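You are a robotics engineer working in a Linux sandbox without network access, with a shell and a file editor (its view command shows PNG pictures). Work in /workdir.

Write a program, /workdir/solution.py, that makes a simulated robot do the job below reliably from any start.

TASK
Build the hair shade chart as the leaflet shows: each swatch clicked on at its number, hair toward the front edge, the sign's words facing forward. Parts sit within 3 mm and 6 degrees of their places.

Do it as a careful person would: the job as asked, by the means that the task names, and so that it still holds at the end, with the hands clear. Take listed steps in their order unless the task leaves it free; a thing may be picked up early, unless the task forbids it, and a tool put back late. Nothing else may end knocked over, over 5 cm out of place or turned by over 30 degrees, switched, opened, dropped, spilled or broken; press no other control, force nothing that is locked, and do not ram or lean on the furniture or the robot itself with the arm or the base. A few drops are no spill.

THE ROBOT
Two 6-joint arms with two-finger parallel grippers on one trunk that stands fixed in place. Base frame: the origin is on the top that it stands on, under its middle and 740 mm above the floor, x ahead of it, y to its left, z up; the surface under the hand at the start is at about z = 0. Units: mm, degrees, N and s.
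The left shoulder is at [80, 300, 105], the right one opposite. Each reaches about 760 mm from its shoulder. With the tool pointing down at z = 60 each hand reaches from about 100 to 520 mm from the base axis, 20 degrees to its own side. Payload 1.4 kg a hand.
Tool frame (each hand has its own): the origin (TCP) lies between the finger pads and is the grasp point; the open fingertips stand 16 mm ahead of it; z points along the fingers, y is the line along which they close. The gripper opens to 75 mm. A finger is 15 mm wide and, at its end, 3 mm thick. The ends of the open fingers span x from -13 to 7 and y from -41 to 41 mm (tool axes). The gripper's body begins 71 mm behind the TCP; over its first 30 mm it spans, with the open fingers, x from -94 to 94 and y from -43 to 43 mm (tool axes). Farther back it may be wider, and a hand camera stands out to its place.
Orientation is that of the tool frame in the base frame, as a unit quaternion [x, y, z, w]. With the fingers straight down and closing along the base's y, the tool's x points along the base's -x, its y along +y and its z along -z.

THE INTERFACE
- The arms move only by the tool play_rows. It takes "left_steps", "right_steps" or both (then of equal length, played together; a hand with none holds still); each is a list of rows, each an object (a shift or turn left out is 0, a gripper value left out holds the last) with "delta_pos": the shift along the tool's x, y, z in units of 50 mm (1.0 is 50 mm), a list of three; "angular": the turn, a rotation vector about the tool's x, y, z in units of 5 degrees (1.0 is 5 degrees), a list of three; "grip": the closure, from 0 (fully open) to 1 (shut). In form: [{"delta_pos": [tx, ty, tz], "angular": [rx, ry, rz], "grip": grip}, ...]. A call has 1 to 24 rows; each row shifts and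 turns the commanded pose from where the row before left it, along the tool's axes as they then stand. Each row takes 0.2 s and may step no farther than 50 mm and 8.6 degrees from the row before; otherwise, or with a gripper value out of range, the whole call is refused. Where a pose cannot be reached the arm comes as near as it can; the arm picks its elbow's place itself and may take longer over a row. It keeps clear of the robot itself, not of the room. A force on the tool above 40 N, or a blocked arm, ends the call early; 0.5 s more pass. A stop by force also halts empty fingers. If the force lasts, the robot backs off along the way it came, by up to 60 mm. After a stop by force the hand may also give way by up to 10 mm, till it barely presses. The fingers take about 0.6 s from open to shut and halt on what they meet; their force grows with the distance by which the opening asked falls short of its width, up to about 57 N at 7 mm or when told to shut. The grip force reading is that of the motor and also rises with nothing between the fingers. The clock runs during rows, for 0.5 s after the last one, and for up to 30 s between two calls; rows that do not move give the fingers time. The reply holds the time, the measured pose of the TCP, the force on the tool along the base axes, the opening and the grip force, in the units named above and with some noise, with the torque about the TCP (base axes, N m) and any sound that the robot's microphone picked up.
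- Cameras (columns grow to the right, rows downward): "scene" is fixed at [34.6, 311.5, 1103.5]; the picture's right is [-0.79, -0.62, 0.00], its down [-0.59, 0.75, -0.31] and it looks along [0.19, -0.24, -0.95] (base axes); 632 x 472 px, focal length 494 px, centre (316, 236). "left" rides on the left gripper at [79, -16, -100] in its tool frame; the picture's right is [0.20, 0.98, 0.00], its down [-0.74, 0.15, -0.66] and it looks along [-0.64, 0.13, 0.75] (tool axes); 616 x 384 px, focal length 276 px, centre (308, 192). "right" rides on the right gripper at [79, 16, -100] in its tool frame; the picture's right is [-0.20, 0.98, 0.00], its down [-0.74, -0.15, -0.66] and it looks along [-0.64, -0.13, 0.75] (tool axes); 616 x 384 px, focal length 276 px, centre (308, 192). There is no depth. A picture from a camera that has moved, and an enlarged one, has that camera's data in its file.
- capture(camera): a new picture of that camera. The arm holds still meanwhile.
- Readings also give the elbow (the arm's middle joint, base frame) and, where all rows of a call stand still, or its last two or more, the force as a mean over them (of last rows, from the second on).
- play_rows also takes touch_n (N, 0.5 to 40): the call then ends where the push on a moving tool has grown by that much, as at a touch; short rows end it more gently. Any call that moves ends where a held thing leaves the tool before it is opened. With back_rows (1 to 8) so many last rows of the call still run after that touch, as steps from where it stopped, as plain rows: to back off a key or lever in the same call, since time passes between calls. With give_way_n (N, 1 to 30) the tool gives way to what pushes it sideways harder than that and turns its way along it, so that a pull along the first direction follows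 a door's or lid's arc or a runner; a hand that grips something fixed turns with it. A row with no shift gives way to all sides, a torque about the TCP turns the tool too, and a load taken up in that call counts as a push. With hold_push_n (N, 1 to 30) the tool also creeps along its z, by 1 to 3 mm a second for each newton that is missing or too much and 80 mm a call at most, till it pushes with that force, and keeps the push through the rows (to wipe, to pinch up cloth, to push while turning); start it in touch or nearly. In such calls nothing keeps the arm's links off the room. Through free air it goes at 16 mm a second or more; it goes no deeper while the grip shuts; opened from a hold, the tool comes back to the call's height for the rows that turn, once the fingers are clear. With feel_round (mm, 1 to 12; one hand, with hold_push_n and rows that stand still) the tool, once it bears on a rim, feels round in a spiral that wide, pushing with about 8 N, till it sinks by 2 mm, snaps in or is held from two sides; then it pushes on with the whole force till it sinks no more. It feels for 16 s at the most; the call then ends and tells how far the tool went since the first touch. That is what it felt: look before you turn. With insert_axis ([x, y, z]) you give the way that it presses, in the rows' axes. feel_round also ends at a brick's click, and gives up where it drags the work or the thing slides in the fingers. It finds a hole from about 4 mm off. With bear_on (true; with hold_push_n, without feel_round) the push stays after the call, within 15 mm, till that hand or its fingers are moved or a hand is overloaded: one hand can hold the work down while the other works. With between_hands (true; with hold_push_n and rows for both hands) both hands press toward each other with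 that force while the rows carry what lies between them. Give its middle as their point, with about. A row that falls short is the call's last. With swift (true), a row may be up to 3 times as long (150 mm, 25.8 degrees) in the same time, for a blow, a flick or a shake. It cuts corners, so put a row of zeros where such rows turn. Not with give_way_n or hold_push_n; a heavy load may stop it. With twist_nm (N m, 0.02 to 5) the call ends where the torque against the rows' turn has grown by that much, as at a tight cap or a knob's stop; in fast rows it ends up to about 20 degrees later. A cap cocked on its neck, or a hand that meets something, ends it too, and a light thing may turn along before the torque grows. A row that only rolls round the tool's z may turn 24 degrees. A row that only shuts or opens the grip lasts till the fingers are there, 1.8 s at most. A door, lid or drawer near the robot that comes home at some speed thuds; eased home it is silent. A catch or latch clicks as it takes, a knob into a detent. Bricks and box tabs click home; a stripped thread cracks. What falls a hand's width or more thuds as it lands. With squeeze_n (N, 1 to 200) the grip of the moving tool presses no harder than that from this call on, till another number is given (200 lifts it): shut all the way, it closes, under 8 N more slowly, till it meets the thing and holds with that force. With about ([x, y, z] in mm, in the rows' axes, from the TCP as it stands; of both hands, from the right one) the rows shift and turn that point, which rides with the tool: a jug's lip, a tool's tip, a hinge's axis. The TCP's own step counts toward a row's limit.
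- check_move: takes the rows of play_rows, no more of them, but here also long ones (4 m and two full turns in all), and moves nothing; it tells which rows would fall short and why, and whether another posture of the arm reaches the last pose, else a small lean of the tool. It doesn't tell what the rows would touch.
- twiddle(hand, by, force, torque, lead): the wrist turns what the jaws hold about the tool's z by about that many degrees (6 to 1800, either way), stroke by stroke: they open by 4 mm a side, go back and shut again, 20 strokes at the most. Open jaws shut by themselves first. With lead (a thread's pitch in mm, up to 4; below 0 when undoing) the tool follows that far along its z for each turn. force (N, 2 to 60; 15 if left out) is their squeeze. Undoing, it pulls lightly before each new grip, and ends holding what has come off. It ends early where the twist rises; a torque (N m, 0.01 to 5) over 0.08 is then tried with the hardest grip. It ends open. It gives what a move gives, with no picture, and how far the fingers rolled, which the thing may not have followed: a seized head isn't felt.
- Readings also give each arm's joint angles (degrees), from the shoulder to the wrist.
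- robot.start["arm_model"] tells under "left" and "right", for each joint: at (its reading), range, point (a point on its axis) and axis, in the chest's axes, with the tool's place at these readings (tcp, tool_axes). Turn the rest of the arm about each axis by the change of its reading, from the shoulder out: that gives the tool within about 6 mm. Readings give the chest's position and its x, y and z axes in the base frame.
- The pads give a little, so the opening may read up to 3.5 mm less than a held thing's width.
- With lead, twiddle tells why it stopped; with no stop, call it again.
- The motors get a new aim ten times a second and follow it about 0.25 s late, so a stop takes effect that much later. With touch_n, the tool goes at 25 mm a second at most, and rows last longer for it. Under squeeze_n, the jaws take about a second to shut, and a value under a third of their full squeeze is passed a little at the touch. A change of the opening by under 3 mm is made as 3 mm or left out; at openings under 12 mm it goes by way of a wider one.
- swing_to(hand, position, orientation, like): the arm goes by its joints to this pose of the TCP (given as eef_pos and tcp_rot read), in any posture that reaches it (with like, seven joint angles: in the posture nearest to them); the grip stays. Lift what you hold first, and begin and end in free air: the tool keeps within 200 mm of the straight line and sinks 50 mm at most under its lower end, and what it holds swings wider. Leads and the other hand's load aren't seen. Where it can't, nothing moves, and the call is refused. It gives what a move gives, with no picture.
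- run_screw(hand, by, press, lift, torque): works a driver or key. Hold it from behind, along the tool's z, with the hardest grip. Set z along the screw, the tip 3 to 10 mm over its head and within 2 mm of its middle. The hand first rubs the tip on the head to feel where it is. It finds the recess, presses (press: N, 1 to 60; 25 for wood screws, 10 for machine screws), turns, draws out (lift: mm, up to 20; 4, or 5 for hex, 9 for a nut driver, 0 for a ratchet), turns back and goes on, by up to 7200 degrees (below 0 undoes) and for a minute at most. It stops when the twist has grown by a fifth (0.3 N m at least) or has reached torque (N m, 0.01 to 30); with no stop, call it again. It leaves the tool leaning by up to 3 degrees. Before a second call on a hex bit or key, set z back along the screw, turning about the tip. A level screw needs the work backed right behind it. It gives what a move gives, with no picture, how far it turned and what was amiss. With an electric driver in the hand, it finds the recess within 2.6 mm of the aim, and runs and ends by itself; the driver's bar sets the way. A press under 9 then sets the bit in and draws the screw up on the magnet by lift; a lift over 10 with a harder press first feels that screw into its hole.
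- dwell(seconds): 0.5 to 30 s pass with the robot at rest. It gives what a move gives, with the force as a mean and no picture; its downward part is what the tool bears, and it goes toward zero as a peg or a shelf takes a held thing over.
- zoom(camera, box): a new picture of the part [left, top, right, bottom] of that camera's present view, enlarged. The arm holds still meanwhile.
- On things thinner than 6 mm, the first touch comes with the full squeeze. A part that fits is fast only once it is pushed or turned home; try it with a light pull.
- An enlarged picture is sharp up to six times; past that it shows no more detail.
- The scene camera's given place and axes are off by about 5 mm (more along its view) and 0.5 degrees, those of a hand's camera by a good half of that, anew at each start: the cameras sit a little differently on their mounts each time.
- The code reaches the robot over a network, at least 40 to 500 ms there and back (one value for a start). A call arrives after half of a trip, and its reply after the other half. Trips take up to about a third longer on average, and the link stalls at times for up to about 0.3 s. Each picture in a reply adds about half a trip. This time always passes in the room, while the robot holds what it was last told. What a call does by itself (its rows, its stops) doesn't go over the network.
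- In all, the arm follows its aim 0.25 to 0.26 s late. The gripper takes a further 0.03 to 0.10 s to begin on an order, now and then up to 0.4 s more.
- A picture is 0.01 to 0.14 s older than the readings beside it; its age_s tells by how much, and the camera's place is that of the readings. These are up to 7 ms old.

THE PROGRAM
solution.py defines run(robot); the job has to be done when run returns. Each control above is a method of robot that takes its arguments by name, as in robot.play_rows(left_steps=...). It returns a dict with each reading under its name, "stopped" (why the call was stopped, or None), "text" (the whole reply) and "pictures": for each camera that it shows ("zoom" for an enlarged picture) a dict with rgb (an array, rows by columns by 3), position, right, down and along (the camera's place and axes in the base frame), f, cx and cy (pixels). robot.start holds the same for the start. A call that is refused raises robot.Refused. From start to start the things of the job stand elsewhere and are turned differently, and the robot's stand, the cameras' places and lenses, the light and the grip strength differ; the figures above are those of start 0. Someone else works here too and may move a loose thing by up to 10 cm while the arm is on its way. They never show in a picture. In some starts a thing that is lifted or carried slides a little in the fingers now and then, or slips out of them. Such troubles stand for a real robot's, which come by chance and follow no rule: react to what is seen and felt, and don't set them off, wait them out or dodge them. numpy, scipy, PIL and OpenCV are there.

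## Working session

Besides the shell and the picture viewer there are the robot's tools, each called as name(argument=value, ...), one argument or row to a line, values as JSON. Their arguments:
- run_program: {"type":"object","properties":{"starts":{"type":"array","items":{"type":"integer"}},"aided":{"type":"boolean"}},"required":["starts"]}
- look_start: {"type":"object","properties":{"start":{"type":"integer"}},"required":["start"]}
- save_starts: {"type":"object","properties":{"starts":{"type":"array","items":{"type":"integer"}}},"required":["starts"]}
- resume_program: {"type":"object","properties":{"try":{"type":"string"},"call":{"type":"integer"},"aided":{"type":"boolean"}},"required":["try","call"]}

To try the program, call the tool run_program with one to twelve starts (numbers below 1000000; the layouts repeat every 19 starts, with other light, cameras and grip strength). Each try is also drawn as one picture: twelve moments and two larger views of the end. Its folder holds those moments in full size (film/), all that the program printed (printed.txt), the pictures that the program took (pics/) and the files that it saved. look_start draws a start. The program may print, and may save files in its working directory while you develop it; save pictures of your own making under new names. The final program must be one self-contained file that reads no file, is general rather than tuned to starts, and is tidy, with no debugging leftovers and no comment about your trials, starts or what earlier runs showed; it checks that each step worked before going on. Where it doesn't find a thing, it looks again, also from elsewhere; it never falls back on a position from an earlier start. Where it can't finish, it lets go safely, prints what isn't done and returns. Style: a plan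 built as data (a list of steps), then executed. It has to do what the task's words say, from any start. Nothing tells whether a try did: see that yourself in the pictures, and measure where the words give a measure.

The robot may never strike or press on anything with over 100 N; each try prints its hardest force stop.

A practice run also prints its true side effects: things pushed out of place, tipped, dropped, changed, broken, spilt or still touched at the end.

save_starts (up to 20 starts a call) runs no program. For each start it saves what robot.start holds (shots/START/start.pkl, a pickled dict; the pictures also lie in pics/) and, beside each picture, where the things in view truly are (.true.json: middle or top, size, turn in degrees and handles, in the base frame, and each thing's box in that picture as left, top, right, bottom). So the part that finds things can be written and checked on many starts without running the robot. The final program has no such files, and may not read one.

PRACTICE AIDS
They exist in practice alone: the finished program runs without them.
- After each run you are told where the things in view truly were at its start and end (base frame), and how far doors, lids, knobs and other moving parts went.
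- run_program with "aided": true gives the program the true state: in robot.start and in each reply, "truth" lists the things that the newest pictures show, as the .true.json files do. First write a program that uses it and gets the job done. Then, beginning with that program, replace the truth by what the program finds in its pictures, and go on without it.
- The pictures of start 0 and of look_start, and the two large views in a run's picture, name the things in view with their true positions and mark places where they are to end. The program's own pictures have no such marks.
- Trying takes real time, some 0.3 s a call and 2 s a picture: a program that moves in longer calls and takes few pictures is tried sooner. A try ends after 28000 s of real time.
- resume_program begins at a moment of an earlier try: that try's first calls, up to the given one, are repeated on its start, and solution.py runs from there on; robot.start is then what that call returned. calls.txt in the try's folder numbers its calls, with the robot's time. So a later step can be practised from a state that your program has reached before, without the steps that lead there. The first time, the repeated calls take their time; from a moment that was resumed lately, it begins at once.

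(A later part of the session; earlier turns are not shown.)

```bash
cd /workdir && ls && wc -l src/*.py && ls dev runs | head -150
```

```text
__pycache__
dev
keep
mk.sh
mont.py
pics
runs
shots
solution.py
src
start0
v
   110 src/a_geom.py
    95 src/b_shapes.py
   279 src/c_view.py
   258 src/d_parts.py
   173 src/e_find.py
   303 src/f_arm.py
   207 src/g_plan.py
   234 src/h_eyes.py
   289 src/i_job.py
  1948 total
dev:
a.py
calib.py
camT.pkl
cams.py
cmd.py
cov.py
cov2.py
cov3.py
downs.py
e1.py
e2.py
e3.py
e4.py
ed.py
ex1.py
ex2.py
ex3.py
ex4.py
ex5.py
exp.py
f1.py
ih.py
j1.py
j2.py
kin.py
labels.pkl
lf.py
lf2.py
lib.py
lv.py
m.py
mc.py
mkprints.py
p1.py
p2.py
p3.py
par.sh
pl.py
po.py
prints.txt
r1.py
reach.py
rep.py
rf.py
sv.py
t1.py
t10.py
t11.py
t12.py
t13.py
t14.py
t2.py
t3.pkl
t3.py
t4.py
t5.py
t6.py
t7.py
t8.py
t9.py
top.py
vu.py
why.py
wrap.py
x1.py
x2.py
x3.py
x4.py
x5.py

runs:
002_start3
003_start4
004_start4
005_start4
005_start8
006_start0
006_start1
006_start12
006_start14
006_start16
006_start17
006_start2
006_start6
006_start7
006_start9
007_start3
007_start4
008_start3
008_start4
009_start3
010_start2
010_start3
010_start7
010_start9
012_start19
012_start20
012_start21
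012_start22
012_start23
012_start24
012_start25
012_start26
012_start27
012_start28
016_start110011
016_start20
016_start23
016_start33
016_start330033
016_start36
016_start37
016_start48
016_start550055
016_start6006
016_start69
016_start8008
017_start32
017_start39
017_start40
017_start44
017_start47
018_start47
019_start47
020_start76
020_start80
020_start81
020_start84
020_start86
020_start87
021_start110011
021_start16
021_start2
021_start20
021_start27
021_start330033
021_start47
021_start550055
021_start69
021_start80
021_start86
021_start87
022_start88
022_start90
022_start91
022_start92
022_start93
022_start94
023_start101
```

```bash
cd /workdir && cat src/a_geom.py src/b_shapes.py src/c_view.py
```

```text
import base64
import collections
import copy
import itertools
import zlib

import cv2
import numpy as np
from scipy.optimize import least_squares, linprog
from scipy.spatial.transform import Rotation

# ---------------------------------------------------------------- rigid motions (mm, degrees)


def rotv(v):
    """Rotation matrix of a rotation vector in radians."""
    v = np.asarray(v, float)
    a = np.sqrt(v @ v)
    if a < 1e-12:
        return np.eye(3)
    x, y, z = v / a
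    K = np.array([[0, -z, y], [z, 0, -x], [-y, x, 0]])
    return np.eye(3) + np.sin(a) * K + (1 - np.cos(a)) * K @ K


def logr(R):
    return Rotation.from_matrix(R[:3, :3]).as_rotvec()


def Rx(deg):
    return rotv([np.radians(deg), 0, 0])


def Ry(deg):
    return rotv([0, np.radians(deg), 0])


def Rz(deg):
    return rotv([0, 0, np.radians(deg)])


def pose(R=None, p=(0, 0, 0)):
    T = np.eye(4)
    if R is not None:
        T[:3, :3] = R
    T[:3, 3] = p
    return T


def shift(x=0.0, y=0.0, z=0.0):
    return pose(None, (x, y, z))


def inv(T):
    return np.linalg.inv(T)


def app(T, P):
    """Points moved by a pose, or by each of a stack of poses."""
    return np.asarray(P, float) @ np.swapaxes(T[..., :3, :3], -1, -2) + (T[:3, 3] if T.ndim == 2 else T[..., None, :3, 3])


def norm(v):
    return np.linalg.norm(v, axis=-1)


def unit(v):
    return v / np.maximum(np.linalg.norm(v, axis=-1, keepdims=True), 1e-9)


def wrap(deg):
    return (deg + 180) % 360 - 180


def yaw_of(T):
    return np.degrees(np.arctan2(T[1, 0] - T[0, 1], T[0, 0] + T[1, 1]))


def tilt_of(T):
    return np.degrees(np.arccos(np.clip(T[2, 2], -1, 1)))


def gap(A, B):
    """Distance and angle between two poses."""
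    return norm(A[:3, 3] - B[:3, 3]), np.degrees(norm(logr(inv(A) @ B)))


def from_twist(x):
    """Pose of six numbers: a shift and a rotation vector in degrees."""
    return pose(rotv(np.radians(x[3:])), x[:3])


def to_twist(T):
    return np.r_[T[:3, 3], np.degrees(logr(T))]


def between(A, B, s):
    return pose(A[:3, :3] @ rotv(s * logr(inv(A) @ B)), A[:3, 3] + s * (B[:3, 3] - A[:3, 3]))


def turned_about(point, R):
    return pose(R, point - R @ point)


def grid(*axes):
    return np.stack(np.meshgrid(*axes, indexing="ij"), -1).reshape(-1, len(axes)).astype(float)


DOWN = np.diag([-1.0, 1.0, -1.0])


# ---------------------------------------------------------------- shapes of the parts
# A part's frame has x toward the chart's back, y to its left and z up from its underside.


class Shape:
    """Boxes (x0, x1, y0, y1, z0, z1) and level circles (x, y, z, r), with points on their edges.

    Lines are (points, the way they face). Soft boxes hide and obstruct like the others but have no edges to look for.
    A tube runs along x through oval sections (x, half width, half height, z). It is less exact than the rest:
    an edge's direction is longer than 1 by the millimetres that the edge may be off.
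    """

    def __init__(self, boxes, circles=(), soft=(), lines=(), tube=(), step=3.0, bevel=0.6):
        self.boxes = np.array(list(boxes) + list(soft), float).reshape(-1, 3, 2)
        self.lo, self.hi = self.boxes[:, :, 0].min(0), self.boxes[:, :, 1].max(0)
        self.corners = grid(*np.c_[self.lo, self.hi])
        eye, rows = np.eye(3), []
        for box in self.boxes[:len(boxes)]:
            for a, i, j in itertools.product(range(3), range(2), range(2)):
                b, c = (a + 1) % 3, (a + 2) % 3
                lo, hi = box[a, 0] + 1.2, box[a, 1] - 1.2
                count = max(1, round(min((hi - lo) / step, 9 * np.sqrt(abs(hi - lo)) / step)))
                for s in lo + (hi - lo) * (np.arange(count) + 0.5) / count:
                    point = s * eye[a] + box[b, i] * eye[b] + box[c, j] * eye[c]
                    n1, n2 = (2 * i - 1) * eye[b], (2 * j - 1) * eye[c]
                    full = [self.holds(point + 0.2 * d, len(boxes)) for d in (n1 - n2, n2 - n1, n1 + n2)]
                    if not any(full):
                        rows.append(np.r_[point - bevel * (n1 + n2), eye[a], n1, n2, bevel])
                    elif full[2] and full[0] != full[1]:
                        rows.append(np.r_[point, eye[a], -n1 if full[0] else n1, -n2 if full[1] else n2, 0])
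        for x, y, z, r in circles:
            for a in np.linspace(0, 2 * np.pi, max(12, round(6 * r / step)), endpoint=False):
                c, s = np.cos(a), np.sin(a)
                rows.append(np.r_[x + r * c, y + r * s, z, -s, c, 0, eye[2], eye[2], 0])
        for points, facing in lines:
            points = np.array(points, float)
            way = np.r_[0, np.cumsum(norm(np.diff(points, axis=0)))]
            for s in np.arange(step / 2, way[-1], step):
                a, b = (np.array([np.interp(s + d, way, axis) for axis in points.T]) for d in (-0.3, 0.3))
                rows.append(np.r_[(a + b) / 2, unit(b - a), facing, facing, 0])
        self.skin = np.zeros((0, 1, 9))
        if tube:
            stations, *sizes = np.transpose(tube)
            x, a = np.meshgrid(np.arange(stations[0], stations[-1], 1.6 * step), np.radians(np.arange(0, 360, 6)), indexing="ij")
            wide, high, z = (np.interp(x, stations, size) for size in sizes)
            P = np.stack([x, wide * np.cos(a), z + high * np.sin(a)], -1)
            along, across = np.gradient(P, axis=(0, 1))
            self.skin = np.concatenate([P, 2.4 * unit(along), np.cross(along, across)], -1)
            rows += [np.r_[stations[0] - 1, y, z[0, 0] + high[0, 0] / 2, 2.4 * eye[1], eye[2], -eye[0], 0] for y in np.arange(-4, 4.1, 1)]
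        self.edges = np.array(rows).reshape(-1, 13)

    def holds(self, point, count):
        boxes = self.boxes[:count]
        return bool(((point > boxes[:, :, 0]) & (point < boxes[:, :, 1])).all(1).any())

    def outline(self, eye):
        """The edges that face an eye, in the shape's frame: points, directions, and points just clear of them."""
        P, D, N1, N2, r = np.split(self.edges, [3, 6, 9, 12], axis=1)
        ray = unit(eye - P)
        f1, f2 = (ray * N1).sum(1), (ray * N2).sum(1)
        mid, side = unit(N1 + N2), unit(np.cross(ray, D))
        side *= np.sign((side * mid).sum(1))[:, None]
        crease = np.minimum(f1, f2) > 0
        P = P + r * np.where(crease[:, None], mid, side)
        seen = np.where(crease, np.minimum(f1, f2) > 0.08, np.maximum(f1, f2) > 0)
        slant = ((eye - self.skin[..., :3]) * self.skin[..., 6:]).sum(-1)
        rim = self.skin[slant * np.roll(slant, 1, 1) < 0]
        rim[:, 6:] = rim[:, :3] + 18 * unit(eye - rim[:, :3])
        return np.hsplit(np.vstack([np.c_[P, D, P + 0.9 * mid][seen], rim]), 3)

    def hides(self, eye, P, grow=0.0):
        """Which points lie behind or within the shape, seen from an eye."""
        d = eye - P
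        d = 1 / np.where(np.abs(d) < 1e-9, 1e-9, d)[:, None]
        a = (self.boxes[:, :, 0] - grow - P[:, None]) * d
        b = (self.boxes[:, :, 1] + grow - P[:, None]) * d
        near, far = np.minimum(a, b).max(2), np.maximum(a, b).min(2)
        return ((near < far) & (far > 0) & (near < 1)).any(1)

    def distance(self, P):
        """Signed distance of points to the shape."""
        d = np.maximum(self.boxes[:, :, 0] - P[:, None], P[:, None] - self.boxes[:, :, 1])
        return (norm(np.maximum(d, 0)) + np.minimum(d.max(2), 0)).min(1)


def block(x, y, dx, dy, z0, z1):
    return (x - dx / 2, x + dx / 2, y - dy / 2, y + dy / 2, z0, z1)


def frame_of(x, y, dx, dy, wall, z0, z1):
    """The four walls of a rectangular rim."""
    return ([block(x + s * (dx - wall) / 2, y, wall, dy, z0, z1) for s in (-1, 1)]
            + [block(x, y + s * (dy - wall) / 2, dx - 2 * wall, wall, z0, z1) for s in (-1, 1)])


# ---------------------------------------------------------------- pictures and edge fitting


def tones(rgb):
    """Lightness and two colour differences, on a log scale."""
    return np.log(rgb + 0.08) @ np.float32([[1 / 3, 1, 0], [1 / 3, -1, -1], [1 / 3, 0, 1]])


class View:
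    """One picture with its camera's pose T and a mask of what the robot itself covers."""

    BINS = 8

    def __init__(self, pic):
        self.rgb = np.ascontiguousarray(pic["rgb"], np.uint8)
        self.f, self.c = float(pic["f"]), np.array([pic["cx"], pic["cy"]], float) - 0.5
        U, _, V = np.linalg.svd(np.c_[pic["right"], pic["down"], pic["along"]])
        self.T = pose(U @ V, pic["position"])
        self.size = np.array(self.rgb.shape[1::-1])
        self.covered = np.zeros(self.rgb.shape[:2], np.uint8)
        self.soft = cv2.GaussianBlur(self.rgb.astype(np.float32), (0, 0), 0.7)
        bright = self.soft[::4, ::4].reshape(-1, 3)
        bright = bright[(bright.min(1) > 0.8 * bright.max(1)) & (bright.min(1) > 60) & (bright.max(1) < 250)]
        cast = np.median(bright / bright.mean(1, keepdims=True), 0) if len(bright) else np.ones(3)
        self.white = (cast * np.clip(np.percentile(self.soft[::4, ::4].min(2), 97), 180, 245)).astype(np.float32)
        self._edge_maps, self._likeness = None, {}

    def around(self, P, border=40):
        """The part of this view that shows some points."""
        uv = self.project(P)
        u0, v0 = np.clip(uv.min(0) - border, 0, self.size - 20).astype(int)
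        u1, v1 = np.clip(uv.max(0) + border, (u0 + 20, v0 + 20), self.size).astype(int)
        part = copy.copy(self)
        part.rgb, part.soft, part.covered = (a[v0:v1, u0:u1].copy() for a in (self.rgb, self.soft, self.covered))
        part.c, part.size = self.c - (u0, v0), np.array([u1 - u0, v1 - v0])
        part._edge_maps, part._likeness = None, {}
        return part

    def without(self, parts, grow=0):
        """This view with some (shape, pose) pairs masked."""
        rest = copy.copy(self)
        rest.covered = self.covered.copy()
        for shape, T in parts:
            for box in shape.boxes:
                rest.cover(app(T, grid(*box)), grow)
        return rest

    def project(self, P):
        Q = app(inv(self.T), P)
        return Q[..., :2] / np.maximum(Q[..., 2:], 5) * self.f + self.c

    def onto(self, uv, z):
        """Where pixels meet the level plane at height z."""
        uv = (np.asarray(uv, float) - self.c) / self.f
        d = np.concatenate([uv, np.ones_like(uv[..., :1])], -1) @ self.T[:3, :3].T
        return self.T[:3, 3] + d * (z - self.T[2, 3]) / d[..., 2:]

    def shows(self, uv, border=3):
        inside = ((uv > border) & (uv < self.size - 1 - border)).all(-1)
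        ij = np.clip(np.rint(uv), 0, self.size - 1).astype(int)
        return inside & (self.covered[ij[..., 1], ij[..., 0]] == 0)

    def cover(self, P, grow=3):
        """Masks the convex hull of some points."""
        if app(inv(self.T), P)[:, 2].max() > 0:
            hull = cv2.convexHull(np.clip(self.project(P), -2e4, 2e4).astype(np.int32))
            cv2.fillConvexPoly(self.covered, hull, 1)
            cv2.polylines(self.covered, [hull], True, 1, max(1, int(2 * grow)))

    def colours(self, uv, image=None):
        image = self.soft if image is None else image
        flat = np.clip(uv, -1e4, 1e4).astype(np.float32).reshape(-1, 2)
        count = len(flat)
        flat = np.resize(flat, (count // 1000 + 1, 1000, 2))
        out = cv2.remap(image, flat, None, cv2.INTER_LINEAR, borderMode=cv2.BORDER_REPLICATE)
        return out.reshape((-1,) + image.shape[2:])[:count].reshape(uv.shape[:-1] + image.shape[2:])

    def likeness(self, colour, scale):
        """How much each pixel looks like a colour, from 0 to 255. The scale is in pixels a millimetre.

        The colour of a small thing counts for less where it fills a wide area.
        """
        if colour not in self._likeness:
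            like = self.inkiness(scale) if colour == INK else cv2.GaussianBlur(self.tint(colour), (0, 0), 1.2 * scale)
            if colour not in (INK, GOLD, WHITE, SLATE, GREEN):
                like *= np.minimum(1, 1.15 - cv2.blur(like, (int(70 * scale) + 1,) * 2))
            self._likeness[colour] = np.uint8(255 * like)
        return self._likeness[colour]

    def inkiness(self, scale):
        """How much fine dark print on a light ground there is round each pixel."""
        grey = (self.soft / self.white).max(2)
        stroke, patch = (cv2.getStructuringElement(cv2.MORPH_ELLIPSE, (2 * int(r * scale) + 3,) * 2) for r in (1.8, 5.5))
        paper = cv2.morphologyEx(grey, cv2.MORPH_CLOSE, stroke)
        broad = cv2.morphologyEx(paper, cv2.MORPH_OPEN, patch) > 0.6
        return np.minimum(1, 12 * cv2.GaussianBlur(np.maximum(paper - grey - 0.03, 0) * broad, (0, 0), 2.5 * scale))

    def tint(self, colour):
        """How near each pixel is to a colour. Gold mirrors its surroundings, so only its hue counts."""
        if "tones" not in self._likeness:
            self._likeness["tones"] = tones(self.soft / self.white)
        seen = self._likeness["tones"]
        if colour == GOLD:
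            red, yellow = seen[..., 1], -seen[..., 2]
            return np.clip((yellow - 0.05 - 1.3 * np.abs(red - 0.25 * yellow + 0.03)) / 0.13, 0, 1)
        light, a, b = tones(np.float32(colour))
        strength, hue = np.hypot(a, b), np.degrees(np.arctan2(b, a))
        spread = (0.3 + 0.15 * min(strength, 1), 0.06 + 0.36 * strength, 0.05 + 0.15 * strength)
        miss = (seen - np.float32([light, a, b])) @ np.float32(Rx(hue) / spread)
        return 1 / (1 + np.einsum("ijk,ijk->ij", miss, miss) / 6) ** 3

    def faces(self, T, points, normal):
        """How well (0 to 1) some points on a face of a part can be seen."""
        slant = unit(app(inv(T), self.T[:3, 3]) - points.mean(0)) @ normal
        return np.clip(4 * slant - 0.4, 0, 1) * self.shows(self.project(app(T, points))).mean()

    def reads(self, T, points, normal, darkness):
        """How well a face shows a print."""
        uv, weight = self.project(app(T, points)), self.faces(T, points, normal)
        seen = self.shows(uv)
        if weight < 0.2:
            return 0.0
        grey, darkness = self.colours(uv[seen]).mean(1), darkness[seen]
        return weight * (unit(grey.mean() - grey) @ unit(darkness - darkness.mean()) - 0.3)

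    def contrast(self, T, points, normal, aside):
        """How well some points of a face stand out from those on both sides of them."""
        mid, left, right = (np.log(self.colours(self.project(app(T, points + s * np.array(aside)))) + 15) for s in (0, 1, -1))
        step = np.median(np.minimum(norm(mid - left), norm(mid - right)) - 0.5 * norm(left - right))
        return self.faces(T, points, normal) * (np.clip(step / 0.5, 0, 1) - 0.3)

    def edge_maps(self):
        """For each direction, every pixel's distance to the nearest edge of that direction, in quarter pixels."""
        if self._edge_maps is None:
            image = 12 * np.sqrt(cv2.GaussianBlur(self.soft, (0, 0), 0.9) + 12)
            gx, gy = cv2.Sobel(image, cv2.CV_32F, 1, 0), cv2.Sobel(image, cv2.CV_32F, 0, 1)
            best = (gx ** 2 + gy ** 2).argmax(2)[..., None]
            gx, gy = (np.take_along_axis(g, best, 2)[..., 0] for g in (gx, gy))
            thin = cv2.Canny((8 * gx).astype(np.int16), (8 * gy).astype(np.int16), 90, 170, L2gradient=True) > 0
            angle = np.arctan2(gy, gx) / np.pi * self.BINS
            half = self.BINS / 2
            blank = (np.uint8(~(thin & (np.abs((angle - k + half) % self.BINS - half) < 1.1))) for k in range(self.BINS))
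            self._edge_maps = np.stack([cv2.convertScaleAbs(cv2.distanceTransform(b, cv2.DIST_L2, 3), alpha=4) for b in blank])
        return self._edge_maps

    def edge_gaps(self, uv, normal):
        """How far each pixel is from an edge that runs across its normal."""
        bins = np.rint(np.arctan2(normal[..., 1], normal[..., 0]) / np.pi * self.BINS).astype(int) % self.BINS
        ij = np.clip(np.rint(uv), 0, self.size - 1).astype(int)
        return self.edge_maps()[bins, ij[..., 1], ij[..., 0]] / 4

    def outline(self, parts, blockers=()):
        """Edge points and directions of (shape, pose) pairs that nothing hides."""
        eye, found = self.T[:3, 3], []
        for shape, T in parts:
            P, D, Q = shape.outline(app(inv(T), eye))
            found.append(np.c_[app(T, P), D @ T[:3, :3].T, app(T, Q)])
        E = np.vstack(found)
        E = E[(np.abs(self.project(E[:, :3]) - self.size / 2) < self.size / 2 + 60).all(1)]
        for group, grow in ((parts, 0.0), (blockers, 1.5)):
            for shape, T in group:
                E = E[~shape.hides(app(inv(T), eye), app(inv(T), E[:, 6:]), grow)]
        return E[:, :3], E[:, 3:6]

    def normals(self, P, D):
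        uv = self.project(P)
        along = unit(self.project(P + 0.1 * D) - uv)
        return uv, along[..., ::-1] * [-1, 1]

    def crossings(self, uv, normal, reach):
        """Offsets and strengths (0 to 1) of the edges met along each point's normal."""
        steps = np.arange(-reach - 2, reach + 3.0)
        along = normal[:, ::-1] * [1, -1]
        at = (uv[:, None, None] + steps[:, None, None] * normal[:, None, None]
              + np.array([-1.5, 0, 1.5])[:, None] * along[:, None, None])
        profile = self.colours(at).mean(2)
        slope = norm(profile[:, 2:] - profile[:, :-2])
        a, b, c = slope[:, :-2], slope[:, 1:-1], slope[:, 2:]
        peak = (b > a) & (b >= c)
        offset = steps[2:-2] + np.where(peak, 0.5 * (a - c) / np.minimum(a - 2 * b + c, -1e-6), 0)
        level = b ** 2 / (profile[:, 2:-2].mean(2) + 12)
        return offset, peak * (level > 0.25) * level / (level + 1.5)


class Fit:
    """How far some parts must be moved (a world motion) to lie on the edges of the pictures."""

    def __init__(self, move, twist, score, count, cov):
        self.move, self.twist, self.score, self.count, self.cov = move, twist, score, count, cov


def refine(views, outlines, frame, sigma, twist, widths=(4.0, 2.5, 1.5, 1.0, 0.8)):
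    """Draws outlines onto edges. The twist is taken in the frame and held near zero by sigma."""
    prior, back = np.diag(1 / np.maximum(sigma, 1e-3) ** 2), inv(frame)
    twist, H, hits, count = np.array(twist, float), prior, 0.0, 0
    for width in widths:
        move, rows = frame @ from_twist(twist) @ back, []
        centre = app(move, frame[:3, 3])
        for view, (P, D) in zip(views, outlines):
            P = app(move, P)
            uv, normal = view.normals(P, D @ move[:3, :3].T)
            ok = view.shows(uv)
            if ok.sum() < 4:
                continue
            P, uv, normal = P[ok], uv[ok], normal[ok]
            Q = app(inv(view.T), P)
            pull = np.c_[normal, -(normal * Q[:, :2]).sum(1) / Q[:, 2]] * view.f / Q[:, 2:] @ view.T[:3, :3].T
            J = np.c_[pull @ frame[:3, :3], np.radians(np.cross(P - centre, pull) @ frame[:3, :3])]
            rows.append((J, np.maximum(width, (norm(D[ok]) - 1) * view.f / Q[:, 2]), *view.crossings(uv, normal, int(2.5 * width + 2))))
        if not rows:
            return Fit(np.eye(4), np.zeros(6), 0.0, 0, np.linalg.inv(prior))
        J, slack, offset, strength = (np.concatenate(column) for column in zip(*rows))
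        step, index = np.zeros(6), np.arange(len(J))
        for _ in range(4):
            miss = offset - (J @ step)[:, None]
            weight = strength * np.exp(-0.5 * (miss / slack[:, None]) ** 2)
            pick = weight.argmax(1)
            w = weight[index, pick] / (1.5 * slack) ** 2
            H = J.T @ (J * w[:, None]) + prior
            step = np.linalg.solve(H, J.T @ (w * offset[index, pick]) - prior @ twist)
        twist += step
        hits, count = weight[index, pick].sum(), len(J)
    return Fit(frame @ from_twist(twist) @ back, twist, hits / max(count, 1), count, np.linalg.inv(H))


def fit(views, parts, frame, sigma, blockers=(), tries=1500, keep=6):
    """Searches the motions that sigma allows for the one that best lays the parts on the edges."""
    sigma, back = np.array(sigma, float), inv(frame)
    outlines = [view.outline(parts, blockers) for view in views]
    rng = np.random.default_rng(0)
    probes = []
    for view, (P, D) in zip(views, outlines):
        uv, normal = view.normals(P, D)
        some = rng.permutation(np.flatnonzero(view.shows(uv)))[:160]
        probes.append((view, app(back, P[some]), normal[some]))

    def rate(twists, width):
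        turns = Rotation.from_rotvec(twists[:, 3:], degrees=True).as_matrix()
        total = np.zeros(len(twists))
        for view, P, normal in probes:
            uv = view.project(app(frame, P @ turns.transpose(0, 2, 1) + twists[:, None, :3]))
            total += np.where(view.shows(uv), np.maximum(0, 1 - view.edge_gaps(uv, normal) / width), 0.2).sum(1)
        return total

    seeds = [np.zeros(6)]
    if tries:
        twists = rng.normal(size=(tries, 6)) * sigma
        twists = twists[np.argsort(-rate(twists, 10))[:3 * keep]]
        for spread, width in ((0.4, 8), (0.25, 6), (0.15, 4)):
            brood = twists[:, None] + spread * sigma * rng.normal(size=(len(twists), 30, 6))
            brood[:, 0] = twists
            marks = rate(brood.reshape(-1, 6), width).reshape(len(twists), -1)
            twists = brood[np.arange(len(twists)), marks.argmax(1)][np.argsort(-marks.max(1))]
        seeds += list(twists[:keep])
    fits = [refine(views, outlines, frame, sigma, seed) for seed in seeds]
    most = max(f.count for f in fits)
    best = max(fits, key=lambda f: (f.score * f.count + 0.25 * (most - f.count)) / max(most, 1)
               - 0.002 * ((f.twist / np.maximum(sigma, 1e-3)) ** 2).sum())
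    moved = [(shape, best.move @ T) for shape, T in parts]
    outlines = [(app(inv(best.move), P), D @ best.move[:3, :3])
                for P, D in (view.outline(moved, blockers) for view in views)]
    return refine(views, outlines, frame, sigma, best.twist, (2.0, 1.2, 0.8, 0.8))


def stitch(whole, tiles, scale):
    """Joins enlarged pictures of one camera into a single large one, in the tones of the whole picture."""
    height, width = (int(n * scale) for n in whole["rgb"].shape[:2])
    coarse = cv2.resize(np.asarray(whole["rgb"], np.uint8), (width, height), interpolation=cv2.INTER_CUBIC)
    out = dict(whole, rgb=coarse.copy(), f=whole["f"] * scale, cx=whole["cx"] * scale, cy=whole["cy"] * scale)
    for pic in tiles:
        k = out["f"] / pic["f"]
        M = np.array([[k, 0, out["cx"] - 0.5 - k * (pic["cx"] - 3.5)], [0, k, out["cy"] - 0.5 - k * (pic["cy"] - 3.5)]])
        rgb = np.asarray(pic["rgb"], np.uint8)[3:-3, 3:-3]
        same = cv2.warpAffine(coarse, M, rgb.shape[1::-1], flags=cv2.WARP_INVERSE_MAP, borderMode=cv2.BORDER_REPLICATE)
        wanted, found = (cv2.blur(cv2.blur(np.float32(image), (81, 81)), (81, 81)) + 1 for image in (same, rgb))
        cv2.warpAffine(np.uint8(np.clip(rgb * wanted / found, 0, 255)), M, (width, height), out["rgb"], borderMode=cv2.BORDER_TRANSPARENT)
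    return out
```

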